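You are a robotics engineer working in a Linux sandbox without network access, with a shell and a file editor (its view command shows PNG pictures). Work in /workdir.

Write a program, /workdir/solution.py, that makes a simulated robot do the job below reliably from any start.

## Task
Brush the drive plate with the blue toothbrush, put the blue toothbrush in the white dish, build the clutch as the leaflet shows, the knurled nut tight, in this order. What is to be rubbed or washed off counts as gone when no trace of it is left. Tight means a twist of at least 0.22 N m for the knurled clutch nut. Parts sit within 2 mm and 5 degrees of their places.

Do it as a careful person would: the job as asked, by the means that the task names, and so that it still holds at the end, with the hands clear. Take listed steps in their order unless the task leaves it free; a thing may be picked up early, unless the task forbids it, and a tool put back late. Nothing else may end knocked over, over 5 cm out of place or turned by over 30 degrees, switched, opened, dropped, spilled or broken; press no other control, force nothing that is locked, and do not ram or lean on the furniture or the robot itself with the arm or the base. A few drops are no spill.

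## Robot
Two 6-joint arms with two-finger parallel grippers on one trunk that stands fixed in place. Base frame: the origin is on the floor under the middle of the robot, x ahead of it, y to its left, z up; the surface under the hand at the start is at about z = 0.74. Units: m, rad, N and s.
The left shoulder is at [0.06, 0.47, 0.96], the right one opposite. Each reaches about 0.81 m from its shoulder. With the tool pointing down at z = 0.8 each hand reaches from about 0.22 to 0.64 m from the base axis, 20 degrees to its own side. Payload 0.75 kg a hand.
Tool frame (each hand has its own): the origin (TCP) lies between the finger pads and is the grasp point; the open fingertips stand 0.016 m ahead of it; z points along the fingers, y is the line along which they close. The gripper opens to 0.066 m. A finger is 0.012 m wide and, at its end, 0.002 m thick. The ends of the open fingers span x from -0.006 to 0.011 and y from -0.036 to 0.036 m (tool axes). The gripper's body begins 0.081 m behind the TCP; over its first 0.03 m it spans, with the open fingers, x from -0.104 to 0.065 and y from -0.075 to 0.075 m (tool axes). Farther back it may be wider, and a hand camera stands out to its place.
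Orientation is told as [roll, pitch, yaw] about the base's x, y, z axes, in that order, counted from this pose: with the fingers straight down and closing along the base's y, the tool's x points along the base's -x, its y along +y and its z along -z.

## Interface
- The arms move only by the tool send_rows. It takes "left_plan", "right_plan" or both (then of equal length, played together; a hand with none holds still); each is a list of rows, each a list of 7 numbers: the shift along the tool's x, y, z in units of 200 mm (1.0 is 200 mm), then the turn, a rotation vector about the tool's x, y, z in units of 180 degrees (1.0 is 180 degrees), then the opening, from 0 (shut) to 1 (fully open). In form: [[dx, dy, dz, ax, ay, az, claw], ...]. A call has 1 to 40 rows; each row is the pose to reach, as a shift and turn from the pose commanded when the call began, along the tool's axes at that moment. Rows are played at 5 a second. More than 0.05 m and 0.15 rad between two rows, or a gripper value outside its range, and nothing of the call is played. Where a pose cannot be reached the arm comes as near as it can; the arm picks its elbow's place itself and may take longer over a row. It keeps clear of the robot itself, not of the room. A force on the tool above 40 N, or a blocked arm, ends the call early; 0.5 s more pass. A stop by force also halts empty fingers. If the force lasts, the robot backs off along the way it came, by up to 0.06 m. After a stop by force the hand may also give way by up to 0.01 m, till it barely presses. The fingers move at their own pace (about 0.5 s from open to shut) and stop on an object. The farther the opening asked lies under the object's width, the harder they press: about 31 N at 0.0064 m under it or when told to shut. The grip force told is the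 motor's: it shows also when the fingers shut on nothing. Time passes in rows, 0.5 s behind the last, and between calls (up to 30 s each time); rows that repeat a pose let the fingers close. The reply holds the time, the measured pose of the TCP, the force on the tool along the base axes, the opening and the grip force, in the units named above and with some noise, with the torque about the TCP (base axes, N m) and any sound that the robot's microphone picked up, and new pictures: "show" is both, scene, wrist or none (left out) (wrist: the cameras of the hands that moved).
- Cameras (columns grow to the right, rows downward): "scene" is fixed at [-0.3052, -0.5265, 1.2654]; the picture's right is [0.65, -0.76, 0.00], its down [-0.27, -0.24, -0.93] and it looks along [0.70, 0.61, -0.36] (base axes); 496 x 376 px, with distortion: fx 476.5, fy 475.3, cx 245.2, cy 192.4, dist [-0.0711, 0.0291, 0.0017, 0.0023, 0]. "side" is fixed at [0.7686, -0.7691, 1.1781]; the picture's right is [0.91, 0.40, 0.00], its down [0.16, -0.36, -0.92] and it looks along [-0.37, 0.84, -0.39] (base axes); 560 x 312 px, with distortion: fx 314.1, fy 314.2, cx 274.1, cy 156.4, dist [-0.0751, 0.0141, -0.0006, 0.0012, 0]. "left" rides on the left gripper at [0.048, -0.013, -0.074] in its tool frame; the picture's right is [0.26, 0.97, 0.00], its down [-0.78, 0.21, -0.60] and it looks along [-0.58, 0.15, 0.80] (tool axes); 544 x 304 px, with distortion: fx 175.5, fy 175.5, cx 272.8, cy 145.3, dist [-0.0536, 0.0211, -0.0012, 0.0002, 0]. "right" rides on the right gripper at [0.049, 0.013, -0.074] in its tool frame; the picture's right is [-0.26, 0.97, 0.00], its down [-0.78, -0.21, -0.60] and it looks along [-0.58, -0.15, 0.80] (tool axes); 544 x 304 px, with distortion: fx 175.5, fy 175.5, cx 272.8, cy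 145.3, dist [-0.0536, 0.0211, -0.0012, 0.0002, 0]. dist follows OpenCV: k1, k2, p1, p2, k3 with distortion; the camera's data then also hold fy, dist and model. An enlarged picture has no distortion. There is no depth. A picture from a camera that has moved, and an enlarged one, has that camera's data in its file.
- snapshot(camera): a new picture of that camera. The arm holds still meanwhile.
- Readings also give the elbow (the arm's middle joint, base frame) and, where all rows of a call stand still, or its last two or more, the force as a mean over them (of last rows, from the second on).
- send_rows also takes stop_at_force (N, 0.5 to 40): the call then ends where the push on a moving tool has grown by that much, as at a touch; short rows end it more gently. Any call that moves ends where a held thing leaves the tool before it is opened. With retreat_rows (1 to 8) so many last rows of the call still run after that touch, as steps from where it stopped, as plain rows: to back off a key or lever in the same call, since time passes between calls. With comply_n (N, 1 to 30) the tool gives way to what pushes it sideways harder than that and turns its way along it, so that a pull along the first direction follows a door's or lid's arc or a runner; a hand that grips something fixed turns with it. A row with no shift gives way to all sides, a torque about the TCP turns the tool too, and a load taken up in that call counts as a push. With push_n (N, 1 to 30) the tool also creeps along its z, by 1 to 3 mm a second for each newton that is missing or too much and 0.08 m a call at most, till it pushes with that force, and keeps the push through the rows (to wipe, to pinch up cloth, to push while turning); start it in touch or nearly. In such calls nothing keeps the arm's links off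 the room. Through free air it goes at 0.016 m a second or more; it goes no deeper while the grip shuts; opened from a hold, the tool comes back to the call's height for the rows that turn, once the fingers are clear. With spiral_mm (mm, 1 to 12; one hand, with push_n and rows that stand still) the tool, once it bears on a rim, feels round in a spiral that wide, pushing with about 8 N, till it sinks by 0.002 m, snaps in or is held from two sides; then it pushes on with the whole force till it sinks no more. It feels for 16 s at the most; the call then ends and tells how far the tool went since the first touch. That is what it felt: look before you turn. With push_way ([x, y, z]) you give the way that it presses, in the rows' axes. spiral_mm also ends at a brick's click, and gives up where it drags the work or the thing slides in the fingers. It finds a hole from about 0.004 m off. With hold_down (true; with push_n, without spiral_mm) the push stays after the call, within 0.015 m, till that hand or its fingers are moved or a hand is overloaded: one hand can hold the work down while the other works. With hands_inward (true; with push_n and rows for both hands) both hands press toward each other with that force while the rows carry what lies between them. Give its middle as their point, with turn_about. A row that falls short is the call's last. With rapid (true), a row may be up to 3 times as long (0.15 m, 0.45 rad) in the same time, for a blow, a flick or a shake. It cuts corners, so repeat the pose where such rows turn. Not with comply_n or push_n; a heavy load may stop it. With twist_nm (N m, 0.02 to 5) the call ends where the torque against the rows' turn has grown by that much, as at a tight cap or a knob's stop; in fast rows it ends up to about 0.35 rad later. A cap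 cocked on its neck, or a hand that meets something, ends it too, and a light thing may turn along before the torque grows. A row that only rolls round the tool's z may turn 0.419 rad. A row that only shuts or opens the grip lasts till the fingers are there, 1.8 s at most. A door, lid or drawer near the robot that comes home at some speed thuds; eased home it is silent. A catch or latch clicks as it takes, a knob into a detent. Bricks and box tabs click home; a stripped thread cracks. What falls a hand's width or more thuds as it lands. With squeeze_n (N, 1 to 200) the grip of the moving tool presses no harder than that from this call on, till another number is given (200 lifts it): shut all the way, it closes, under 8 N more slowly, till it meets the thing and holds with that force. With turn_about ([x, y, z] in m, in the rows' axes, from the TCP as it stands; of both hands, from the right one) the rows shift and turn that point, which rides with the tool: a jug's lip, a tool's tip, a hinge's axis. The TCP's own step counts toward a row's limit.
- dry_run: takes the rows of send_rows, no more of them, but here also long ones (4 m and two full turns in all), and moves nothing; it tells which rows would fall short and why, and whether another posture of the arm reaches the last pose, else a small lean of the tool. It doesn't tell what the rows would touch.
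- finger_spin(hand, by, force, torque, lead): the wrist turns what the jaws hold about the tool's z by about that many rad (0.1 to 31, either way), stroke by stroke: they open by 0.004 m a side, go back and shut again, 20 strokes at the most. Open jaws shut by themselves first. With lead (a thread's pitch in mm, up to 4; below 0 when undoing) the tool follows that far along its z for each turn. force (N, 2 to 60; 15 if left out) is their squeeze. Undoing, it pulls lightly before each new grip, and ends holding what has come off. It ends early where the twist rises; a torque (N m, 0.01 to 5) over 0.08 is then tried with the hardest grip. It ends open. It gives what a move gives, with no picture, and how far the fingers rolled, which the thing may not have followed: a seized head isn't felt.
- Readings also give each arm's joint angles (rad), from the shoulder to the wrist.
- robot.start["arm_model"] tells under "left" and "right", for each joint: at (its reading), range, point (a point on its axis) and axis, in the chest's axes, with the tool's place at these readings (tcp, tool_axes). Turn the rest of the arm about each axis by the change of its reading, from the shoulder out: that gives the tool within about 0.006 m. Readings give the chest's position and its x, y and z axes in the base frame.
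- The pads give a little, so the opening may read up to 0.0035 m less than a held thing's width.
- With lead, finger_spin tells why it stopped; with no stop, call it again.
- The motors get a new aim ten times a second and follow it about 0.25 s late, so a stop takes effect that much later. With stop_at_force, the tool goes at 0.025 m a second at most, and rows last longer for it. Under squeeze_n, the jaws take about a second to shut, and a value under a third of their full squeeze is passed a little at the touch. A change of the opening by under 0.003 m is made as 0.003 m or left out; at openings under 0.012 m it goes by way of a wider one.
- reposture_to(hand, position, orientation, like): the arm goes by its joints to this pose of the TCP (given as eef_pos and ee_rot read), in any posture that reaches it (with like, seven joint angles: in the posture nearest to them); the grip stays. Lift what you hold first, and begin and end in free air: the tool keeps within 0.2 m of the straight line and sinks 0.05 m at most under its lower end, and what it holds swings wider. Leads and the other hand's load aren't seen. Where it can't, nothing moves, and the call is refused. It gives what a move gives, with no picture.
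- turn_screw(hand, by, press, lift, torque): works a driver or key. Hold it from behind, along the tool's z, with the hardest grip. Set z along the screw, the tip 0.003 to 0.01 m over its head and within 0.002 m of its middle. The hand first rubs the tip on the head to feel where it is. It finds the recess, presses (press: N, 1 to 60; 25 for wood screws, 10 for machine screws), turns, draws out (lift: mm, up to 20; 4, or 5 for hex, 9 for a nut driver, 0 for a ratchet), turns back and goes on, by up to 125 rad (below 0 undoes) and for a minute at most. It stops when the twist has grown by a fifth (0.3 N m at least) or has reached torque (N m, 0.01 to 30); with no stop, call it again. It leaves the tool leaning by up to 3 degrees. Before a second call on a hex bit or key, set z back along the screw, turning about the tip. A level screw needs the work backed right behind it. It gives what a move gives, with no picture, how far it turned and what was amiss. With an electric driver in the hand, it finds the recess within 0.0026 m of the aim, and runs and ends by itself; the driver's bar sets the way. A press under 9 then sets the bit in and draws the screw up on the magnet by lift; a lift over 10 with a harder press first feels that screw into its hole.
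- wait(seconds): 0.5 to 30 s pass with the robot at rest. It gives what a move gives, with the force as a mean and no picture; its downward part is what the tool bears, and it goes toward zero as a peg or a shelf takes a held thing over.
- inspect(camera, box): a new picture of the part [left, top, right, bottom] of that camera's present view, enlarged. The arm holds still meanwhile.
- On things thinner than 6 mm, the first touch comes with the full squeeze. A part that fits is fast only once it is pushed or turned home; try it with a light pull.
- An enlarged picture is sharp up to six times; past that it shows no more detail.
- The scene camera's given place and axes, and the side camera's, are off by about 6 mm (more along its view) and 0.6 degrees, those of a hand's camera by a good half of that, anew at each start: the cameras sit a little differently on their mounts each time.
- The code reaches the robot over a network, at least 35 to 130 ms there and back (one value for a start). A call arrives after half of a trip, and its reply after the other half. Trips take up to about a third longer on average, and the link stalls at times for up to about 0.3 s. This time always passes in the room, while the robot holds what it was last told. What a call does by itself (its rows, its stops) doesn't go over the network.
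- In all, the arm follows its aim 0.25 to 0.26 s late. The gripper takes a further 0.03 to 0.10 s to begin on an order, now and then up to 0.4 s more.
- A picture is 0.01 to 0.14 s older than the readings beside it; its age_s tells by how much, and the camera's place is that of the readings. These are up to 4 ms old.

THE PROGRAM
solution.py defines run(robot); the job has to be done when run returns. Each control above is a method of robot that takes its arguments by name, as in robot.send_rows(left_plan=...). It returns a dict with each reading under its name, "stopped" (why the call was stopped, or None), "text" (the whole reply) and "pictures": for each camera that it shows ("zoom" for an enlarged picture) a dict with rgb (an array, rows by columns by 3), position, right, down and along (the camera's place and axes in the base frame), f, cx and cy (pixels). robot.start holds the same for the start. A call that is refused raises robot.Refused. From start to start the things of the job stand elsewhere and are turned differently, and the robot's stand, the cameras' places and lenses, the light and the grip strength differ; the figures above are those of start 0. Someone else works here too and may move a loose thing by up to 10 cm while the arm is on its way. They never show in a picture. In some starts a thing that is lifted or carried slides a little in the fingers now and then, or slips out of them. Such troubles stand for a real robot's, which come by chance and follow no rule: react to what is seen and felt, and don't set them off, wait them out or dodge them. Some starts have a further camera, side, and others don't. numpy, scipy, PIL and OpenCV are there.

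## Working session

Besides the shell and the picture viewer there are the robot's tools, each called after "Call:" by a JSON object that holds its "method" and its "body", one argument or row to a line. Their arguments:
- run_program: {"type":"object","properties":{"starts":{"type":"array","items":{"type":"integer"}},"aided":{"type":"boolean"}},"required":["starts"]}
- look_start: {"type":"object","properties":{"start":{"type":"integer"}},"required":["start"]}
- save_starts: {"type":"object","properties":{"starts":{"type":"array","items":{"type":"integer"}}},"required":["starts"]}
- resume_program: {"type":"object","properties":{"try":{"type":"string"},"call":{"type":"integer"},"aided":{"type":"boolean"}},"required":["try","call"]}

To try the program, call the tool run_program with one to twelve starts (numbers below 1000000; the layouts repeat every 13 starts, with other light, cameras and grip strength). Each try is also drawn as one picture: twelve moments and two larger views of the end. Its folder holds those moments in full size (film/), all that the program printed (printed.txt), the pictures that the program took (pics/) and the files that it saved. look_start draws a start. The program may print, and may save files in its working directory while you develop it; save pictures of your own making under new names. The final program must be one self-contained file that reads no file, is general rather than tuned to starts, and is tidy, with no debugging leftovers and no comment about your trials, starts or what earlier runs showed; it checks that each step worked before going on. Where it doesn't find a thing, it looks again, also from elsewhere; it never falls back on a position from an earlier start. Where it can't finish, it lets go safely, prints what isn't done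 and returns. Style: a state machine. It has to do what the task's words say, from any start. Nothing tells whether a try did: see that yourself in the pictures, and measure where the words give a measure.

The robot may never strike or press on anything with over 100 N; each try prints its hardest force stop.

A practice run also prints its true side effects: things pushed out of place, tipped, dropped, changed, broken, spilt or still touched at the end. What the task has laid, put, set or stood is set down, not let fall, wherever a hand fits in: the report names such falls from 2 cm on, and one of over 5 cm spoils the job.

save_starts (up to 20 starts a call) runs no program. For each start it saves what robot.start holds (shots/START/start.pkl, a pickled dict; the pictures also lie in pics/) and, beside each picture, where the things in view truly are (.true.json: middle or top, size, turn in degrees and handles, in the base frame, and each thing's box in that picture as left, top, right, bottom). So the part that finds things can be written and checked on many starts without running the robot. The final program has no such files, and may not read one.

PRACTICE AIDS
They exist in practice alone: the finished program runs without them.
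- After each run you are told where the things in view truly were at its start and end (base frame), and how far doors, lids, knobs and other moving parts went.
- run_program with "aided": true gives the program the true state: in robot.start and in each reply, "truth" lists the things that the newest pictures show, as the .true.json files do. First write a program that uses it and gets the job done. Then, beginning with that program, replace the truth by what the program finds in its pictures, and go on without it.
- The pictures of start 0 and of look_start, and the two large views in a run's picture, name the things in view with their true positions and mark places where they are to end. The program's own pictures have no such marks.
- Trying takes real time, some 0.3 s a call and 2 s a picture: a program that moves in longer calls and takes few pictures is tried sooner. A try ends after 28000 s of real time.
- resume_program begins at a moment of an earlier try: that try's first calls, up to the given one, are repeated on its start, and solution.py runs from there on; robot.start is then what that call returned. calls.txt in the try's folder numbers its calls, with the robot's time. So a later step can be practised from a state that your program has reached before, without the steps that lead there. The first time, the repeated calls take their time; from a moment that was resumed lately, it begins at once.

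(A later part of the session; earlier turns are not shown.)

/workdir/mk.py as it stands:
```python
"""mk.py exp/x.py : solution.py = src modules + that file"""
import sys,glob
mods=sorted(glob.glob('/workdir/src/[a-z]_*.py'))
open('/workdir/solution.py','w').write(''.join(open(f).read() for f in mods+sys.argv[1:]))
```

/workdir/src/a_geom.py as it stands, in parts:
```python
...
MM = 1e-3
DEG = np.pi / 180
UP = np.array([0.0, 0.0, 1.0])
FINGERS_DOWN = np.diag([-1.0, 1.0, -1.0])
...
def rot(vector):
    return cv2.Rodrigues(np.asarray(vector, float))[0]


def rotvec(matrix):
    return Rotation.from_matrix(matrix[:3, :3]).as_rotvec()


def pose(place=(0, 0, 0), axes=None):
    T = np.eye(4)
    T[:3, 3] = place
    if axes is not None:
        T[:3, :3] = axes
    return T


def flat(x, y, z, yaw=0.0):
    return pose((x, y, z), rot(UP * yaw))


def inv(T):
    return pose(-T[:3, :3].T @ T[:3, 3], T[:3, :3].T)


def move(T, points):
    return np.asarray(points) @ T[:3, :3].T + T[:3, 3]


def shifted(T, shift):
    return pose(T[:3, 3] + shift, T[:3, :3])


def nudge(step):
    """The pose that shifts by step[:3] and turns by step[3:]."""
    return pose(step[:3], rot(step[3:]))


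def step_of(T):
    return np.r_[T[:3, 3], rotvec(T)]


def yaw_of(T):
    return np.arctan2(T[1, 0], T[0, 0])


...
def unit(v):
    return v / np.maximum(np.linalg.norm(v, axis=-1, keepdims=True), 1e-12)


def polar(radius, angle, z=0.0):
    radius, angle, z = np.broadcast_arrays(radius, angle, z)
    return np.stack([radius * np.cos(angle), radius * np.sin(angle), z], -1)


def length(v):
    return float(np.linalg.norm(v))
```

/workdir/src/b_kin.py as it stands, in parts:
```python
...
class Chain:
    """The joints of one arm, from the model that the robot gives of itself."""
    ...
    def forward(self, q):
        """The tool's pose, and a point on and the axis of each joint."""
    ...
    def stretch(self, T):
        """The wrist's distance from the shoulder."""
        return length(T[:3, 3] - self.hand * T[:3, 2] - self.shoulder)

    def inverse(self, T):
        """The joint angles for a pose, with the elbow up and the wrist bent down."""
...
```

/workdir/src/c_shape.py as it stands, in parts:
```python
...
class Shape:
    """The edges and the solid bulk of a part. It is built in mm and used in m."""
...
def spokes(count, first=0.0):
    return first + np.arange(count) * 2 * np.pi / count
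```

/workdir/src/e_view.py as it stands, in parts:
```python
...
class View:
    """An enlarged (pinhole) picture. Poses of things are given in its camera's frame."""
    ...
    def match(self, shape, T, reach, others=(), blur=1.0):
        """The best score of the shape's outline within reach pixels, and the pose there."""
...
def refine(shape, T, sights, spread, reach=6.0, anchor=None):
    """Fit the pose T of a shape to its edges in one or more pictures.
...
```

View /workdir/v/a.png

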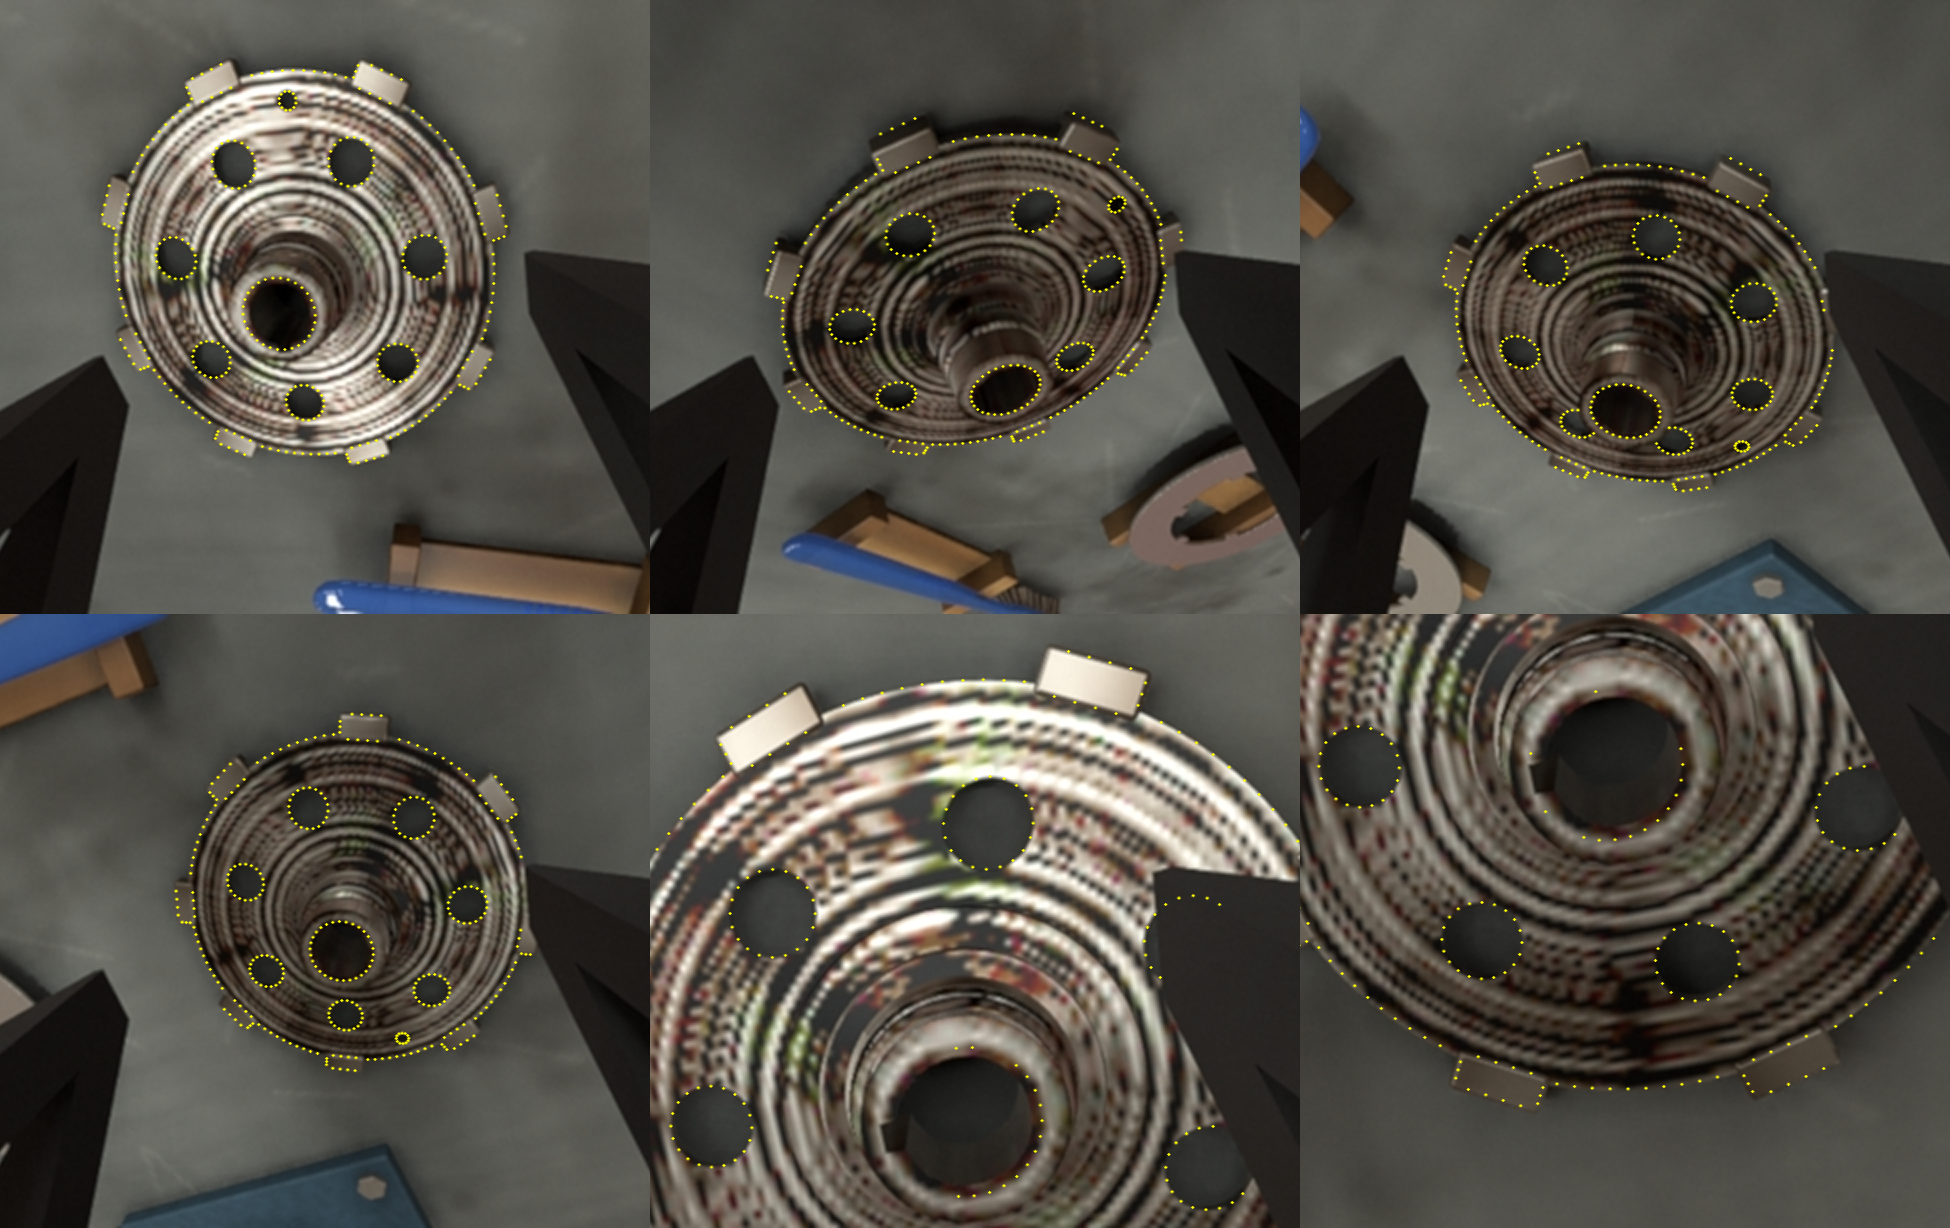

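```bash
cd /workdir; cat > src/f_hand.py <<'E'

# ----------------------------------------------------------------------------- the hand

OPENING = 66 * MM
TIP = np.array([3.2, 0.0, 16.0]) * MM       # middle of the fingertips' ends, in the tool frame


def finger_corners(width, side):
    """Corners of a finger's front part: four at the tip, then four farther back."""
    corners = np.array([[-1.8, -0.1, 16], [8.2, -0.1, 16], [8.2, 1.57, 16], [-1.8, 1.57, 16],
                        [-14.8, 3.5, -21.5], [15.7, 3.5, -21.5], [15.7, 18.7, -21.5],
                        [-14.8, 18.7, -21.5]]) * MM
    return (corners + [0, width / 2, 0]) * [1, side, 1]


def finger_shape(width, mount):
    """The outline of both fingers as their camera sees it."""
    shape = Shape(2 * np.pi)
    for side in (1, -1):
        corners = finger_corners(width, side)
        seen = move(inv(mount), corners)
        hull = cv2.convexHull((seen[:, :2] / seen[:, 2:]).astype(np.float32), returnPoints=False)
        for a, b in zip(hull.ravel(), np.roll(hull.ravel(), -1)):
            if min(a, b) < 4:
                shape.line(corners[a] / MM, corners[b] / MM, 8 if max(a, b) < 4 else 24, plain=0)
    return shape


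def mask_fingers(view, width, mount, margin=1.0 * MM):
    """Strike the fingers out of a picture from their camera."""
    for side in (1, -1):
        corners = finger_corners(width, side)
        back = corners[4:] + 0.9 * (corners[4:] - corners[:4]) + [0, side * 8 * MM, 0]
        seen = move(inv(mount), np.r_[corners, back])
        hull = cv2.convexHull(np.round(view.pixels(seen).clip(-2e4, 2e4)).astype(np.int32))
        cv2.fillConvexPoly(view.free, hull, 0)
    size = 2 * int(margin * view.f / 0.1 + 1.5) + 1
    view.free = cv2.erode(view.free, cv2.getStructuringElement(cv2.MORPH_ELLIPSE, (size, size)))

E
cat > src/g_arm.py <<'E'

# ----------------------------------------------------------------------------- the arms

class Arm:
    """One arm: its readings, the errors found in them, and its moves.

    Poses are true ones. `errors` holds the joints' offsets (6), their sag under the arm's
    weight (3), the base's shift and tilt (5) and the camera's place on its mount (6).
    """

    ERROR_SPREAD = np.r_[np.full(6, 3 * DEG), 0.08 * DEG, 0.15 * DEG, 1 * DEG, 4 * MM, 4 * MM,
                         5 * MM, 0.3 * DEG, 0.3 * DEG, np.full(3, 3 * MM), np.full(3, 0.4 * DEG)]
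    PLAY = np.array([0.13, 0.7, 0.4, 0.2, 0.33, 0.25]) * DEG   # lag of each joint by friction
    STRETCH = 0.594

    def __init__(self, robot, name):
        self.robot, self.name = robot, name
        start = robot.start
        self.chain = Chain(start["arm_model"][name], np.array(start["chest position"]).round(2))
        self.lens = start["pictures"][name]
        self.read(start)
        self.told_mount = inv(self.told) @ View(self.lens).told
        self.errors = np.zeros(len(self.ERROR_SPREAD))
        self.claw = min(1.0, self.width / OPENING + 0.01)
        self.lag = np.c_[np.zeros(6), self.PLAY]        # per joint: steady part, part by direction
        self.lag_doubt = np.array([np.diag([0.5 * DEG, 0.25 * p]) ** 2 for p in self.PLAY])
        self.side = np.zeros(6)                         # which way each joint last went
        self.aim, self.goal = self.told, self.q

    def read(self, reply):
        axes = Rotation.from_euler("xyz", reply[self.name + "_ee_rot"]).as_matrix() @ FINGERS_DOWN
        self.told = pose(reply[self.name + "_eef_pos"], axes)
        self.q = self.chain.inverse(self.told)
        self.width = reply[self.name + "_width"]
        self.force = np.array(reply[self.name + "_wrist_force"])
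        self.torque = np.array(reply[self.name + "_torque"])
        self.reply = reply

    # -- the calibrated model

    def bends(self, q):
        """How the errors bend the joints at these readings: a 6 x 9 matrix."""
        T, points, axes = self.chain.forward(q)
        masses = [(0.5 * points[1] + 0.5 * points[2], 0.8), (0.4 * points[2] + 0.6 * points[4], 0.75),
                  (0.6 * points[4] + 0.4 * T[:3, 3], 0.7)]
        bends = np.eye(6, 9)
        for column, joint in enumerate((1, 2, 4)):
            lever = sum(mass * (centre - points[joint]) for centre, mass in masses[column:])
            bends[joint, 6 + column] = 9.81 * (lever[0] * axes[joint, 1] - lever[1] * axes[joint, 0])
        return bends

    @property
    def base(self):
        foot = self.chain.shoulder
        return pose(foot) @ nudge(np.r_[self.errors[9:14], 0]) @ pose(-foot)

    @property
    def mount(self):
        return self.told_mount @ nudge(self.errors[14:])

    def tool_at(self, q):
        return self.base @ self.chain.forward(q + self.bends(q) @ self.errors[:9])[0]

    @property
    def tool(self):
        return self.tool_at(self.q)

    def joints_for(self, T):
        true = self.chain.inverse(inv(self.base) @ T)
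        return true - self.bends(true - self.errors[:6]) @ self.errors[:9]

    def camera_at(self, q, bends):
        """The camera's pose, and its twist about the origin per joint angle and per error."""
        T, points, axes = self.chain.forward(q + bends @ self.errors[:9])
        camera = self.base @ T @ self.mount
        by_joint = np.c_[np.cross(points, axes), axes].T
        by_base = carry(pose(self.chain.shoulder))[:, :5]
        return camera, by_joint, np.c_[by_joint @ bends, by_base, carry(camera)]

    def reaches(self, T, stretch=STRETCH):
        told = inv(self.base) @ T
        if not 0.17 < self.chain.stretch(told) < stretch:
            return False
        q = self.chain.inverse(told) - self.errors[:6]
        return bool(np.all((q > self.chain.limits[:, 0] + 0.05) & (q < self.chain.limits[:, 1] - 0.05))
                    and q[4] > 0.25 and abs(q[3]) < 1.3)

    # -- moves

    def send(self, route, claws=None, learn=False, **options):
        """Play joint angles as rows, each led by the lag that its joints will have."""
        claws = np.broadcast_to(self.claw if claws is None else claws, len(route))
        rows, begin = [], self.goal
        for index, (q, claw) in enumerate(zip(route, claws)):
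            self.side = np.clip(self.side + (q - self.goal) / (0.06 * DEG), -1, 1)
            self.goal, self.claw = q, float(np.clip(claw, 0, 1))
            aim = self.chain.forward(q + self.lag[:, 0] + self.lag[:, 1] * self.side)[0]
            step = step_of(inv(self.aim) @ aim)
            rows.append([*(step[:3] / 0.2).tolist(), *(step[3:] / np.pi).tolist(), self.claw])
            if len(rows) == 40 or length(step[3:]) > 2.6 or index == len(route) - 1:
                self.read(self.robot.send_rows(**{self.name + "_plan": rows}, **options))
                self.aim, rows = aim, []
                if self.reply["stopped"]:
                    self.resume()
                    return False
        if learn:
            self.learn(length(self.goal - begin))
        return True

    def resume(self):
        """Take up from the readings after the robot has moved the arm by itself."""
        self.side, self.goal = np.zeros(6), self.q
        self.aim = self.chain.forward(self.q + self.lag[:, 0])[0]

    def learn(self, travel):
        """Correct the joints' lags by how far they came to rest from their goal."""
        for j, miss in enumerate(self.goal - self.q):
            doubt, h = self.lag_doubt[j], np.array([1.0, self.side[j]])
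            doubt[0, 0] += (0.1 * DEG) ** 2 * (0.5 + 10 * travel)
            gain = doubt @ h / (h @ doubt @ h + (0.13 * DEG) ** 2)
            self.lag[j] += gain * np.clip(miss, -2 * DEG, 2 * DEG)
            doubt -= np.outer(gain, h @ doubt)
        self.lag[:, 1] = np.clip(self.lag[:, 1], 0.3 * self.PLAY, 2 * self.PLAY)

    def line(self, T, step=20 * MM, start=None):
        """Joint angles along a straight line of the tool."""
        start = self.tool_at(self.goal) if start is None else start
        shift, turn = T[:3, 3] - start[:3, 3], rotvec(T @ inv(start))
        count = int(np.ceil(max(length(shift) / step, length(turn) / (4 * step), 1)))
        return [self.joints_for(pose(start[:3, 3] + shift * t, rot(turn * t) @ start[:3, :3]))
                for t in np.arange(1, count + 1) / count]

    def sweep(self, q, start=None):
        """Joint angles along a straight line of the joints."""
        start = self.goal if start is None else start
        count = int(np.ceil(max(np.abs(q - start) @ [0.75, 0.75, 0.5, 0.2, 0.2, 0] / 0.035,
                                np.abs(q - start).sum() / 0.12, 1)))
        return list(start + np.outer(np.arange(1, count + 1) / count, q - start))

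    def slide(self, T, step=20 * MM, hold=1, **options):
        route = self.line(T, step)
        return self.send(route + route[-1:] * hold, **options)

    def grip(self, width, rows=4, **options):
        return self.send([self.goal] * rows, width / OPENING, **options)

    # -- pictures

    def look(self, points=None, margin=0.1, zoom=6.0):
        """A picture from the hand's camera, enlarged round points given in the camera's frame."""
        size = np.array(self.lens["rgb"].shape[1::-1], float)
        low, span = np.zeros(2), size
        if points is not None:
            xy = points[:, :2] / np.maximum(points[:, 2:], 0.02)
            square = np.minimum(np.sum(xy ** 2, 1, keepdims=True), 3)
            xy *= 1 + self.lens["dist"][0] * square + self.lens["dist"][1] * square ** 2
            pixels = np.clip(xy * self.lens["f"] + [self.lens["cx"], self.lens["cy"]], 0, size)
            span = size * np.clip(np.max(np.ptp(pixels, axis=0) / size) * (1 + margin), 1 / zoom, 1)
            low = np.clip((pixels.min(0) + pixels.max(0) - span) / 2, 0, size - span)
        box = [int(v) for v in np.round(np.r_[low, low + span])]
        view = View(self.robot.inspect(camera=self.name, box=box)["pictures"]["zoom"])
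        view.arm, view.q = self, self.chain.inverse(view.told @ inv(self.told_mount))
        return view

E
cat > src/h_map.py <<'E'

# ----------------------------------------------------------------------------- self-calibration

class Spot:
    """Where a part lies flat and at rest: x, y and yaw are found, z is known."""

    def __init__(self, T):
        self.place, self.z = np.array([T[0, 3], T[1, 3], yaw_of(T)]), T[2, 3]

    @property
    def T(self):
        return flat(self.place[0], self.place[1], self.z, self.place[2])


class Calibration:
    """Finds the arms' errors and the parts' places together, from all that was seen."""

    JOINT_NOISE = np.array([0.03, 0.03, 0.04, 0.1, 0.1, 0.1]) * DEG

    def __init__(self, arms):
        self.arms, self.spots, self.sightings = list(arms), [], []
        self.count = len(Arm.ERROR_SPREAD)
        self.weight = {arm: np.diag(Arm.ERROR_SPREAD ** -2) for arm in self.arms}
        self.mean = {arm: np.zeros(self.count) for arm in self.arms}
        self.solve()

    def columns(self, owner):
        if owner in self.arms:
            return self.arms.index(owner) * self.count + np.arange(self.count)
        return len(self.arms) * self.count + 3 * self.spots.index(owner) + np.arange(3)

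    def add_mount(self, arm, fit):
        """Take in a fit of the fingers, which gives the tool's pose in the camera."""
        into = carry(fit.T)
        information = inv_transposed(into) @ fit.information @ np.linalg.inv(into)
        information = loosened(information, np.diag(np.r_[np.full(3, 0.1 * MM), np.full(3, 0.1 * DEG)] ** 2))
        weight = self.weight[arm][14:, 14:]
        measured = step_of(inv(arm.told_mount) @ inv(fit.T))
        self.mean[arm][14:] = np.linalg.solve(weight + information,
                                              weight @ self.mean[arm][14:] + information @ measured)
        weight += information
        self.solve()

    def noise(self, by_joint, camera, T):
        """The scatter of a part's pose, in its own frame, that no calibration takes away."""
        by_joint = carry(inv(T)) @ by_joint * self.JOINT_NOISE
        depth = np.r_[(inv(T) @ camera)[:3, 3] * 0.003, 0, 0, 0]
        return (by_joint @ by_joint.T + np.outer(depth, depth)
                + np.diag(np.r_[np.full(3, 0.15 * MM), np.full(3, 0.1 * DEG)] ** 2))

    def doubt(self, view, T, spot=None):
        """The covariance, in its own frame, of a part's pose as foretold for a picture."""
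        camera, by_joint, by_error = view.arm.camera_at(view.q, view.arm.bends(view.q))
        jacobian, columns = -carry(inv(T)) @ by_error, self.columns(view.arm)
        if spot in self.spots:
            jacobian, columns = np.c_[jacobian, self.by_place(T)], np.r_[columns, self.columns(spot)]
        return (jacobian @ self.covariance[np.ix_(columns, columns)] @ jacobian.T
                + self.noise(by_joint, camera, T))

    @staticmethod
    def by_place(T):
        jacobian = np.zeros((6, 3))
        jacobian[:3, :2], jacobian[5, 2] = T[:2, :3].T, 1.0
        return jacobian

    def add(self, view, spot, fit):
        if spot not in self.spots:
            self.spots.append(spot)
        bends = view.arm.bends(view.q)
        camera, by_joint, _ = view.arm.camera_at(view.q, bends)
        information = loosened(fit.information, self.noise(by_joint, camera, spot.T))
        self.sightings.append((view.arm, view.q, bends, spot, fit.T, information))

    def solve(self, rounds=3):
        size = len(self.arms) * self.count + 3 * len(self.spots)
        for _ in range(rounds):
            normal, pull = np.eye(size) * 25.0, np.zeros(size)
            for arm in self.arms:
                own = self.columns(arm)
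                normal[np.ix_(own, own)] += self.weight[arm]
                pull[own] += self.weight[arm] @ (self.mean[arm] - arm.errors)
            self.misses = []
            for arm, q, bends, spot, seen, information in self.sightings:
                camera, _, by_error = arm.camera_at(q, bends)
                T = spot.T
                miss = step_of(inv(camera @ seen) @ T)
                self.misses.append(miss)
                jacobian = np.c_[-carry(inv(T)) @ by_error, self.by_place(T)]
                weighted = jacobian.T @ information / np.sqrt(1 + miss @ information @ miss / 16)
                own = np.r_[self.columns(arm), self.columns(spot)]
                normal[np.ix_(own, own)] += weighted @ jacobian
                pull[own] -= weighted @ miss
            self.covariance = np.linalg.inv(normal)
            step = self.covariance @ pull
            for arm in self.arms:
                arm.errors += step[self.columns(arm)]
            for spot in self.spots:
                spot.place += step[self.columns(spot)]
            if np.abs(step).max() < 3e-4:
                break


def loosened(information, noise):
    """The information that is left when noise with this covariance is added."""
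    return information @ np.linalg.inv(np.eye(6) + noise @ information)

E
python3 - <<'E'
s=open('/workdir/src/a_geom.py').read()
s=s.replace('''def yaw_of(T):''','''def carry(T):
    """The matrix that takes a small step from the frame T to the frame that T is given in."""
    R = T[:3, :3]
    return np.block([[R, np.cross(T[:3, 3], R.T).T], [np.zeros((3, 3)), R]])


def yaw_of(T):''')
open('/workdir/src/a_geom.py','w').write(s)
s=open('/workdir/src/h_map.py').read()
s=s.replace('''        into = carry(fit.T)
        information = inv_transposed(into) @ fit.information @ np.linalg.inv(into)
''','''        back = carry(inv(fit.T))
        information = back.T @ fit.information @ back
''')
open('/workdir/src/h_map.py','w').write(s)
E
cat > exp/dev.py <<'E'

import pickle, time
JIGS={0:(.524,.23),1:(.63,.063),2:(.47,.17),3:(.59,.114),4:(.46,.167),5:(.508,.22),6:(.478,.107),7:(.516,.103),8:(.52,.11),9:(.518,.122),10:(.49,.10),11:(.52,.17),12:(.52,.213)}
PLATES={0:376,1:462,2:371,3:454,4:346,5:409,6:339,7:358,8:406,9:402,10:337,11:414,12:358}
np.set_printoptions(precision=2,suppress=True,linewidth=170)
def truth(reply,name): return [t for t in reply['truth'] if t['name']==name] if isinstance(reply['truth'],list) else [t for t in reply['truth']['things'] if t['name']==name]
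def true_pose(t): return flat(t['centre'][0],t['centre'][1],t['foot_top_z'][0],t['yaw']*DEG)
def layout_of(robot):
    p=truth(robot.start,'drive plate')[0]; k=[k for k in PLATES if abs(PLATES[k]-p['centre'][0]*1e3)<1.1]
    return k[0] if len(k)==1 else (7 if p['centre'][1]<0 else 12)
def leaning(yaw,tilt): return rot(UP*yaw)@rot([0,-tilt,0])@FINGERS_DOWN
def mm(T): return np.r_[T[:3,3]*1e3,rotvec(T)/DEG]
E
cat > exp/e2.py <<'E'

def run(robot):
    arms={h:Arm(robot,h) for h in('left','right')}; cal=Calibration(arms.values()); log=[]; moves=[]
    lay=layout_of(robot); rng=np.random.default_rng(lay)
    def go(arm,T,high=.93):
        a=arm.tool_at(arm.goal); r=[]
        if length((a-T)[:2,3])>.03 or length(rotvec(inv(a)@T))>.3:
            def up(T):
                for dz in np.arange(max(high-T[2,3],0),-.001,-.01):
                    if arm.reaches(shifted(T,UP*dz),.6): return shifted(T,UP*dz)
                return T
            r=arm.line(up(a)); r+=arm.sweep(arm.joints_for(up(T)),r[-1]); a=up(T)
        r+=arm.line(T,start=a); ok=arm.send(r+r[-1:],learn=False)
        moves.append((arm.name,arm.goal,arm.q,arm.side.copy(),arm.lag.copy())); arm.learn(1.)
        if not ok: print('STOP',arm.reply['stopped'])
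    def keep(tag,v,**k): log.append(dict(tag=tag,hand=v.arm.name,rgb=v.rgb,f=v.f,c=v.centre,told=v.told,q=v.q,width=v.arm.width,side=v.arm.side.copy(),read=v.arm.told,mount=v.arm.told_mount,**k))
    def fingers(arm):
        for w in (.066,.04,.018):
            arm.grip(w); sh=finger_shape(arm.width,arm.mount); T=inv(arm.mount)
            v=arm.look(move(T,sh.rows[:,:3]),.25); s,T1=v.match(sh,T,v.f*.08,blur=1.5)
            f=refine(sh,pose(T1[:3,3],T[:3,:3]),[(v,np.eye(4),[])],[.004]*3+[.01]*3,10,anchor=T); keep('fingers',v,T=f.T)
            print(arm.name,'fingers',round(f.share,2),mm(inv(arm.told_mount)@inv(f.T)))
            if f.share>.6: cal.add_mount(arm,f)
        arm.grip(.066)
    def sight(arm,kind,spot,first):
        cam=arm.tool@arm.mount; pts=move(inv(cam)@spot.T,np.r_[polar(min(kind.radius,.085),spokes(12),0),polar(kind.radius*.3,spokes(4),kind.height)])
        v=arm.look(pts,.9 if first else .25); mask_fingers(v,arm.width,arm.mount); cam=arm.tool_at(v.q)@arm.mount; T=inv(cam)@spot.T
        P=cal.doubt(v,spot.T,spot); sd=np.sqrt(np.diag(P))
        if spot not in cal.spots: P=P+np.diag(np.r_[.01,.01,0,0,0,.1]**2); sd=np.sqrt(np.diag(P))
        reach=min(90,4+3*max(sd[:2])*v.f/T[2,3])
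        s,T1=max((v.match(kind.shape,pose(T[:3,3]*sc,T[:3,:3])@flat(0,0,0,y*DEG),reach,blur=1.2) for sc in ((.94,.97,1,1.03,1.06) if sd[2]>.003 else (1,)) for y in((-6,-3,0,3,6) if sd[5]>.03 and kind.shape.period else (0,))),key=lambda t:t[0])
        f=refine(kind.shape,T1,[(v,np.eye(4),[])],P*9+np.diag(np.r_[.003,.003,.003,.02,.02,.02]**2),8 if first else 4,anchor=T)
        print(kind.name,'%.2f %.2f %d'%(s,f.share,f.count),'innov',mm(inv(T)@f.T)); keep(kind.name,v,T=f.T,info=f.information,share=f.share,spot=id(spot),true=getattr(spot,'true',None))
        if f.share>.5 and kind is not SPRING: cal.add(v,spot,f); cal.solve(5)
    def tour(arm,kind,T0,n,true=True):
        spot=Spot(T0); spot.true=T0 if true else None; k=0
        for _ in range(300):
            home=np.arctan2(*(T0[:3,3]-arm.chain.shoulder)[1::-1])
            R=leaning(home+rng.uniform(-1,1)*(2.8 if k>1 else .5),0); lean=rng.uniform(0,.6)
            R=rot(polar(lean,home-np.pi/2+rng.uniform(-.8,.8)))@R
            ray=unit(R@(np.array([-np.tan(rng.uniform(.15,.5)),-arm.mount[1,3]*5,1.]))); d=rng.uniform(.15,.24) if kind is not JIG else rng.uniform(.22,.3)
            if kind in(NUT,SPRING): d=rng.uniform(.125,.16)
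            T=pose(spot.T[:3,3]+UP*kind.height*.3-ray*d-R@arm.mount[:3,3],R)
            body=move(T,np.array([[-.104,0,-.1],[.065,0,-.07],[0,.075,-.08],[0,-.075,-.08],[0,.04,.016],[0,-.04,.016]]))
            nearjig=np.linalg.norm(body[:,:2]-JIGS[lay],axis=1)<.13
            if not arm.reaches(T) or np.any(body[:,2]<np.where(nearjig,.865,.79)) or ray[2]>-.55 or body[:,0].max()>JIGS[lay][0]+.15: continue
            go(arm,T); sight(arm,kind,spot,k==0 or len(cal.sightings)<2); k+=1
            if k==n: break
        if true: print('  spot-true',(spot.place-Spot(T0).place)*[1e3,1e3,57.3])
    L,R=arms['left'],arms['right']
    go(R,pose((.33,-.42,.9),leaning(.3,0))); fingers(R)
    go(L,pose((.38,.42,.9),leaning(0,0))); fingers(L)
    tour(L,JIG,flat(*JIGS[lay],TABLE),14,False)
    for name,kind,n in(('friction disc',FRICTION,5),('spring cover',COVER,5),('knurled clutch nut',NUT,4),('drive plate',PLATE,5)):
        for t in truth(robot.start,name): tour(L,kind,true_pose(t),n)
    for t in truth(robot.start,'clutch spring')[:2]: tour(L,SPRING,true_pose(t),3)
    go(L,pose((.33,.45,.95),leaning(0,0)))
    for name,kind,n in(('drive plate',PLATE,8),('steel disc',STEEL,8)):
        for t in truth(robot.start,name): tour(R,kind,true_pose(t),n)
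    for a in(L,R): print(a.errors[:9]/DEG,a.errors[9:12]*1e3,a.errors[12:14]/DEG,a.errors[14:17]*1e3,a.errors[17:]/DEG)
    print('rms',np.sqrt(np.mean(np.square(cal.misses),0))*[1e3,1e3,1e3,57,57,57])
    pickle.dump((log,moves,robot.start['arm_model']),open('log.pkl','wb'))
E
python3 mk.py exp/dev.py exp/e2.py; python3 -c "import solution"
```

```text
(no output)
```

Call:
{"method": "run_program", "body": {
  "starts": [2],
  "aided": true
}}

```text
start 2: the program ran to its end; ended at 515 s after 162 calls; force stops 0; side effects: none; picture: runs/011_start2/film.png
truly, at the start (base frame, m): blue toothbrush middle [0.462, -0.114, 0.755], turned -8.0 degrees; drive plate middle [0.371, 0.003, 0.757], turned -89.0 degrees; brush dish top [0.495, -0.28, 0.744], turned -87.0 degrees; friction disc middle [0.539, 0.347, 0.756], turned -101.0 degrees; steel disc middle [0.545, -0.008, 0.755], turned -91.0 degrees; friction disc middle [0.556, 0.535, 0.756], turned -97.0 degrees; clutch spring middle [0.316, 0.533, 0.751], turned 36.0 degrees; clutch spring middle [0.382, 0.44, 0.751], turned 0.0 degrees; clutch spring middle [0.549, 0.113, 0.751], turned -105.0 degrees; clutch spring middle [0.286, 0.372, 0.751], turned -103.0 degrees; clutch spring middle [0.434, 0.36, 0.751], turned 1.0 degrees; clutch spring middle [0.38, 0.307, 0.751], turned -161.0 degrees; clutch spring middle [0.359, 0.647, 0.751], turned -68.0 degrees; spring cover middle [0.283, 0.278, 0.746], turned -120.0 degrees; knurled clutch nut middle [0.275, 0.129, 0.747], turned 34.0 degrees; brush rest middle [0.441, -0.111, 0.748], turned -8.0 degrees
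truly, at the end (base frame, m): blue toothbrush middle [0.462, -0.114, 0.755], turned -8.0 degrees; drive plate middle [0.371, 0.003, 0.757], turned -89.0 degrees; brush dish top [0.495, -0.28, 0.744], turned -87.0 degrees; friction disc middle [0.539, 0.347, 0.756], turned -101.0 degrees; steel disc middle [0.545, -0.008, 0.755], turned -91.0 degrees; friction disc middle [0.556, 0.535, 0.756], turned -97.0 degrees; clutch spring middle [0.316, 0.533, 0.751], turned 36.0 degrees; clutch spring middle [0.382, 0.44, 0.751], turned 0.0 degrees; clutch spring middle [0.549, 0.113, 0.751], turned -105.0 degrees; clutch spring middle [0.286, 0.372, 0.751], turned -103.0 degrees; clutch spring middle [0.434, 0.36, 0.751], turned 1.0 degrees; clutch spring middle [0.38, 0.307, 0.751], turned -161.0 degrees; clutch spring middle [0.359, 0.647, 0.751], turned -68.0 degrees; spring cover middle [0.283, 0.278, 0.746], turned -120.0 degrees; knurled clutch nut middle [0.275, 0.129, 0.747], turned 34.0 degrees; wooden rest middle [0.545, -0.008, 0.747], turned -91.0 degrees
d nut 0.47 0.53 75 innov [-0.25  0.47  1.33  0.74  0.27  0.01]
knurled nut 0.46 0.57 80 innov [-0.17 -0.05  0.3  -0.04 -0.39 -0.01]
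knurled nut 0.38 0.56 77 innov [-0.34  0.27  0.88 -0.01  0.38  0.  ]
  spot-true [-5.9  -6.85 -0.  ]
drive plate 0.31 0.63 206 innov [ 6.7  -9.68  4.76 -0.19 -0.21 -4.79]
drive plate 0.35 0.57 180 innov [-0.88 -0.61  3.34 -0.49  0.35 -0.13]
drive plate 0.38 0.70 233 innov [ 0.25  2.86  5.12  1.04 -0.02  0.17]
drive plate 0.40 0.66 207 innov [-1.17  1.5   3.11  0.01  0.83 -0.04]
drive plate 0.40 0.67 217 innov [-1.08  1.44  3.16 -0.04  0.89 -0.06]
  spot-true [-8.53 -5.63 -4.63]
spring 0.42 0.87 79 innov [-1.29 -6.18 -2.6  -0.31 -0.41 -0.7 ]
spring 0.41 0.95 88 innov [-1.68 -6.39 -1.83  0.57  0.34 -0.78]
spring 0.38 0.97 81 innov [-2.45 -5.74 -2.8   0.45  0.01 -0.75]
  spot-true [0. 0. 0.]
spring 0.41 0.98 88 innov [ 0.65 -6.89 -2.38  0.33  0.62 -0.79]
spring 0.35 0.92 80 innov [ 0.38 -7.22 -2.62  0.29  0.32 -0.82]
spring 0.36 0.96 79 innov [-2.17 -5.41 -2.38 -0.13 -0.02 -0.63]
  spot-true [0. 0. 0.]
drive plate 0.28 0.57 185 innov [-2.04  4.31  7.5  -1.27  2.35 -7.67]
drive plate 0.30 0.57 196 innov [-0.71  1.33  3.59 -0.65  0.53  0.64]
drive plate 0.37 0.60 200 innov [-0.45  1.59  1.49  1.26 -0.41 -0.03]
drive plate 0.33 0.68 227 innov [-1.72  1.47  2.39 -1.39 -0.74  0.21]
drive plate 0.34 0.64 223 innov [ 0.07 -1.64 -0.08 -1.09  0.94  0.03]
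drive plate 0.37 0.62 206 innov [-1.42 -0.41  0.8  -1.76  0.14  0.22]
drive plate 0.32 0.62 216 innov [ 0.95 -0.05  0.67 -0.55 -0.42  0.12]
drive plate 0.30 0.50 169 innov [-1.05 -0.13  1.24  0.37  0.49 -0.02]
  spot-true [ 9.17 -4.01 -4.72]
steel disc 0.30 0.85 270 innov [ 6.93  8.04 -3.1   0.82 -0.39 -0.99]
steel disc 0.50 0.96 303 innov [-0.96  0.38 -0.75  0.57  0.14  0.2 ]
steel disc 0.47 0.95 304 innov [ 0.49  2.9   0.3   0.96  0.18 -0.29]
steel disc 0.67 0.91 249 innov [0.08 0.43 0.11 0.19 0.39 0.06]
steel disc 0.68 0.90 280 innov [-0.2   0.43 -0.67 -0.17 -0.49  0.21]
steel disc 0.62 0.85 272 innov [ 0.19  0.41 -0.76  0.45 -0.09 -0.04]
steel disc 0.61 0.96 297 innov [ 0.11  0.26 -1.47  0.09 -0.25 -0.04]
steel disc 0.66 0.97 284 innov [ 0.47  0.29 -0.48 -0.28  0.33  0.04]
  spot-true [ 5.99 -7.17 -1.19]
[-0.    0.2   0.24  2.94  0.91 -1.8   0.04 -0.26  0.32] [0.   0.   2.11] [ 0.  -0.2] [-0.39 -0.34  2.83] [0.02 0.47 0.2 ]
[-0.    1.85 -1.05 -2.19  1.23 -0.6  -0.1   0.05  0.69] [0.   0.   0.16] [-0.4  -0.84] [ 1.22 -1.37 -4.75] [-0.21  0.28 -0.12]
rms [0.54 0.73 1.44 0.5  0.4  0.19]
```

```bash
cd /workdir; cat >> exp/dev.py <<'E'
import builtins
_out=open('out.txt','w')
def print(*a,**k): builtins.print(*a,**k,file=_out,flush=True)
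E
python3 mk.py exp/dev.py exp/e2.py; head -50 runs/011_start2/printed.txt | cut -c1-110
```

```text
right fingers 0.88 [ 1.04 -1.46 -5.04 -0.3   0.36 -0.13]
right fingers 0.98 [ 1.08 -1.45 -5.14 -0.29  0.34 -0.12]
right fingers 0.99 [ 1.31 -1.86 -3.8  -0.37  0.18 -0.09]
left fingers 0.98 [-0.02 -0.39  3.   -0.15  0.19  0.14]
left fingers 0.98 [-0.17 -0.52  2.98 -0.23  0.26  0.13]
left fingers 1.0 [-0.24 -0.85  4.04 -0.27  0.29  0.12]
jig 0.40 0.93 322 innov [12.25  1.35 -2.94  1.02 -2.35  0.24]
jig 0.42 0.91 327 innov [-0.72 -0.35 -0.24  0.22 -0.12 -0.04]
jig 0.41 0.84 298 innov [0.04 0.98 1.74 0.14 0.26 0.  ]
jig 0.33 0.82 280 innov [ 3.56  0.48  2.24 -0.01 -0.64  0.26]
jig 0.43 0.76 241 innov [-0.82 -1.61 -1.31 -0.77 -0.24 -0.36]
jig 0.48 0.95 319 innov [ 0.63  2.28 -0.22  0.58 -0.34  0.22]
jig 0.45 0.86 285 innov [-1.22 -1.25 -0.36  0.02  0.26 -0.1 ]
jig 0.36 0.85 273 innov [0.   0.17 0.1  0.23 0.21 0.03]
jig 0.42 0.88 313 innov [-0.46  0.89  0.28 -0.11  0.03 -0.05]
jig 0.47 0.85 263 innov [-0.97  0.32  0.98  0.25  0.21 -0.17]
jig 0.33 0.73 246 innov [-0.73  0.13  0.58 -0.4   0.19 -0.16]
jig 0.45 0.91 329 innov [-0.38  0.8  -0.25  0.05 -0.11 -0.02]
jig 0.51 0.88 288 innov [-0.88 -0.48 -1.12 -0.27 -0.06 -0.2 ]
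jig 0.44 0.91 328 innov [-0.05  1.14 -0.24  0.14 -0.31 -0.06]
friction disc 0.40 0.98 245 innov [ 9.29  0.2   0.54 -0.21  0.05 -0.52]
friction disc 0.55 0.96 244 innov [-0.48 -0.06  0.47 -0.22  0.06  0.18]
friction disc 0.43 0.84 216 innov [-0.24 -1.23  0.84 -0.84  0.04 -0.16]
friction disc 0.46 0.95 229 innov [ 0.02 -0.34  0.38 -0.04 -0.69 -0.11]
friction disc 0.45 0.91 229 innov [-0.52  0.11  0.02  0.39 -1.27  0.19]
  spot-true [-1.29 -8.96 -0.49]
friction disc 0.41 0.97 255 innov [ 8.46  3.56  0.65 -0.05 -0.01 -0.76]
friction disc 0.48 0.96 257 innov [ 0.02 -0.08  0.54 -0.   -0.09  0.16]
friction disc 0.46 0.81 215 innov [ 0.53 -0.49 -0.37  0.66  0.05  0.09]
friction disc 0.47 0.97 261 innov [-0.19 -0.47  0.35 -0.39 -0.59  0.28]
friction disc 0.45 0.96 261 innov [ 0.03 -0.29 -0.11  0.91 -0.25  0.22]
  spot-true [ 1.59 -8.82 -0.57]
spring cover 0.38 0.91 240 innov [ 7.96 -0.43  1.43 -0.15  0.13 -0.92]
spring cover 0.49 0.84 232 innov [ 0.03 -1.34  0.41 -0.27 -0.03  0.  ]
spring cover 0.54 0.99 258 innov [-0.48 -0.38  1.    0.05 -0.17 -0.01]
spring cover 0.59 0.96 260 innov [ 0.05  0.7  -0.26  0.1  -0.12 -0.01]
spring cover 0.57 0.97 254 innov [-0.21  0.23  0.68 -0.3  -0.03 -0.  ]
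  spot-true [-4.46 -5.75 -0.  ]
knurled nut 0.38 0.69 109 innov [-8.88 -1.47  1.38  0.55  0.38 -0.91]
knurled nut 0.47 0.53 75 innov [-0.25  0.47  1.33  0.74  0.27  0.01]
knurled nut 0.46 0.57 80 innov [-0.17 -0.05  0.3  -0.04 -0.39 -0.01]
knurled nut 0.38 0.56 77 innov [-0.34  0.27  0.88 -0.01  0.38  0.  ]
  spot-true [-5.9  -6.85 -0.  ]
drive plate 0.31 0.63 206 innov [ 6.7  -9.68  4.76 -0.19 -0.21 -4.79]
drive plate 0.35 0.57 180 innov [-0.88 -0.61  3.34 -0.49  0.35 -0.13]
drive plate 0.38 0.70 233 innov [ 0.25  2.86  5.12  1.04 -0.02  0.17]
drive plate 0.40 0.66 207 innov [-1.17  1.5   3.11  0.01  0.83 -0.04]
drive plate 0.40 0.67 217 innov [-1.08  1.44  3.16 -0.04  0.89 -0.06]
  spot-true [-8.53 -5.63 -4.63]
spring 0.42 0.87 79 innov [-1.29 -6.18 -2.6  -0.31 -0.41 -0.7 ]
```

Call:
{"method": "run_program", "body": {
  "starts": [0,10,20],
  "aided": true
}}

```text
start 0: the program ran to its end; ended at 473 s after 157 calls; force stops 0; side effects: none; picture: runs/012_start0/film.png
truly, at the start (base frame, m): blue toothbrush middle [0.425, -0.091, 0.755], turned -1.0 degrees; drive plate middle [0.376, 0.01, 0.757], turned 92.0 degrees; brush dish top [0.516, -0.233, 0.744], turned -61.0 degrees; friction disc middle [0.624, 0.383, 0.756], turned -93.0 degrees; steel disc middle [0.602, 0.032, 0.755], turned -97.0 degrees; friction disc middle [0.5, 0.594, 0.756], turned -87.0 degrees; clutch spring middle [0.588, 0.644, 0.751], turned 51.0 degrees; clutch spring middle [0.304, 0.544, 0.751], turned 44.0 degrees; clutch spring middle [0.342, 0.492, 0.751], turned 169.0 degrees; clutch spring middle [0.517, 0.097, 0.751], turned 39.0 degrees; clutch spring middle [0.529, 0.368, 0.751], turned -132.0 degrees; clutch spring middle [0.641,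 0.242, 0.751], turned 62.0 degrees; clutch spring middle [0.585, 0.112, 0.751], turned -40.0 degrees; spring cover middle [0.434, 0.395, 0.746], turned 138.0 degrees; knurled clutch nut middle [0.382, 0.213, 0.747], turned 6.0 degrees; brush rest middle [0.404, -0.091, 0.748], turned 0.0 degrees
truly, at the end (base frame, m): blue toothbrush middle [0.425, -0.091, 0.755], turned -1.0 degrees; drive plate middle [0.376, 0.01, 0.757], turned 92.0 degrees; brush dish top [0.516, -0.233, 0.744], turned -61.0 degrees; friction disc middle [0.624, 0.383, 0.756], turned -93.0 degrees; steel disc middle [0.602, 0.032, 0.755], turned -97.0 degrees; friction disc middle [0.5, 0.594, 0.756], turned -87.0 degrees; clutch spring middle [0.588, 0.644, 0.751], turned 51.0 degrees; clutch spring middle [0.304, 0.544, 0.751], turned 44.0 degrees; clutch spring middle [0.342, 0.492, 0.751], turned 169.0 degrees; clutch spring middle [0.517, 0.097, 0.751], turned 39.0 degrees; clutch spring middle [0.529, 0.368, 0.751], turned -132.0 degrees; clutch spring middle [0.641, 0.242, 0.751], turned 62.0 degrees; clutch spring middle [0.585, 0.112, 0.751], turned -40.0 degrees; spring cover middle [0.434, 0.395, 0.746], turned 138.0 degrees; knurled clutch nut middle [0.382, 0.213, 0.747], turned 6.0 degrees; wooden rest middle [0.602, 0.032, 0.747], turned -97.0 degrees

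start 10: the program ran to its end; ended at 492 s after 157 calls; force stops 0; side effects: none; picture: runs/012_start10/film.png
truly, at the start (base frame, m): blue toothbrush middle [0.355, -0.188, 0.755], turned -2.0 degrees; drive plate middle [0.337, -0.042, 0.757], turned -31.0 degrees; brush dish top [0.404, -0.291, 0.744], turned -87.0 degrees; friction disc middle [0.549, 0.277, 0.756], turned -75.0 degrees; steel disc middle [0.571, -0.051, 0.755], turned -111.0 degrees; friction disc middle [0.456, 0.501, 0.756], turned -68.0 degrees; clutch spring middle [0.573, 0.46, 0.751], turned 26.0 degrees; clutch spring middle [0.359, 0.258, 0.751], turned 105.0 degrees; clutch spring middle [0.284, 0.461, 0.751], turned 134.0 degrees; clutch spring middle [0.406, 0.237, 0.751], turned 169.0 degrees; clutch spring middle [0.268, 0.529, 0.751], turned -136.0 degrees; clutch spring middle [0.622, 0.508, 0.751], turned 22.0 degrees; clutch spring middle [0.435, 0.215, 0.751], turned 108.0 degrees; spring cover middle [0.307, 0.122, 0.746], turned -62.0 degrees; knurled clutch nut middle [0.317, 0.316, 0.747], turned -3.0 degrees; brush rest middle [0.334, -0.187, 0.748], turned -2.0 degrees
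truly, at the end (base frame, m): blue toothbrush middle [0.355, -0.188, 0.755], turned -2.0 degrees; drive plate middle [0.337, -0.042, 0.757], turned -31.0 degrees; brush dish top [0.404, -0.291, 0.744], turned -87.0 degrees; friction disc middle [0.549, 0.277, 0.756], turned -75.0 degrees; steel disc middle [0.571, -0.051, 0.755], turned -111.0 degrees; friction disc middle [0.456, 0.501, 0.756], turned -68.0 degrees; clutch spring middle [0.573, 0.46, 0.751], turned 26.0 degrees; clutch spring middle [0.359, 0.258, 0.751], turned 105.0 degrees; clutch spring middle [0.284, 0.461, 0.751], turned 134.0 degrees; clutch spring middle [0.406, 0.237, 0.751], turned 169.0 degrees; clutch spring middle [0.268, 0.529, 0.751], turned -136.0 degrees; clutch spring middle [0.622, 0.508, 0.751], turned 22.0 degrees; clutch spring middle [0.435, 0.215, 0.751], turned 108.0 degrees; spring cover middle [0.307, 0.122, 0.746], turned -62.0 degrees; knurled clutch nut middle [0.317, 0.316, 0.747], turned -3.0 degrees; wooden rest middle [0.571, -0.051, 0.747], turned -111.0 degrees

start 20: the program ran to its end; ended at 466 s after 143 calls; force stops 0; side effects: none; picture: runs/012_start20/film.png
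truly, at the start (base frame, m): blue toothbrush middle [0.438, -0.199, 0.755], turned -2.0 degrees; drive plate middle [0.358, -0.05, 0.757], turned 122.0 degrees; brush dish top [0.439, -0.312, 0.744], turned -78.0 degrees; friction disc middle [0.583, 0.262, 0.756], turned -92.0 degrees; steel disc middle [0.556, -0.103, 0.755], turned -84.0 degrees; friction disc middle [0.551, 0.499, 0.756], turned -71.0 degrees; clutch spring middle [0.663, 0.23, 0.751], turned -114.0 degrees; clutch spring middle [0.533, 0.372, 0.751], turned 74.0 degrees; clutch spring middle [0.373, 0.439, 0.751], turned -143.0 degrees; clutch spring middle [0.435, 0.417, 0.751], turned 108.0 degrees; clutch spring middle [0.684, 0.355, 0.751], turned -84.0 degrees; clutch spring middle [0.352, 0.5, 0.751], turned 101.0 degrees; clutch spring middle [0.403, 0.455, 0.751], turned 3.0 degrees; spring cover middle [0.432, 0.319, 0.746], turned -56.0 degrees; knurled clutch nut middle [0.637, 0.151, 0.747], turned -5.0 degrees; brush rest middle [0.416, -0.198, 0.748], turned -2.0 degrees
truly, at the end (base frame, m): blue toothbrush middle [0.438, -0.199, 0.755], turned -2.0 degrees; drive plate middle [0.358, -0.05, 0.757], turned 122.0 degrees; brush dish top [0.439, -0.312, 0.744], turned -78.0 degrees; friction disc middle [0.583, 0.262, 0.756], turned -92.0 degrees; steel disc middle [0.556, -0.103, 0.755], turned -84.0 degrees; friction disc middle [0.551, 0.499, 0.756], turned -71.0 degrees; clutch spring middle [0.663, 0.23, 0.751], turned -114.0 degrees; clutch spring middle [0.499, 0.443, 0.751], turned 83.0 degrees; clutch spring middle [0.373, 0.439, 0.751], turned -143.0 degrees; clutch spring middle [0.435, 0.417, 0.751], turned 108.0 degrees; clutch spring middle [0.684, 0.355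, 0.751], turned -84.0 degrees; clutch spring middle [0.352, 0.5, 0.751], turned 101.0 degrees; clutch spring middle [0.403, 0.455, 0.751], turned 3.0 degrees; spring cover middle [0.432, 0.319, 0.746], turned -56.0 degrees; knurled clutch nut middle [0.637, 0.151, 0.747], turned -5.0 degrees; wooden rest middle [0.556, -0.103, 0.747], turned -84.0 degrees
```

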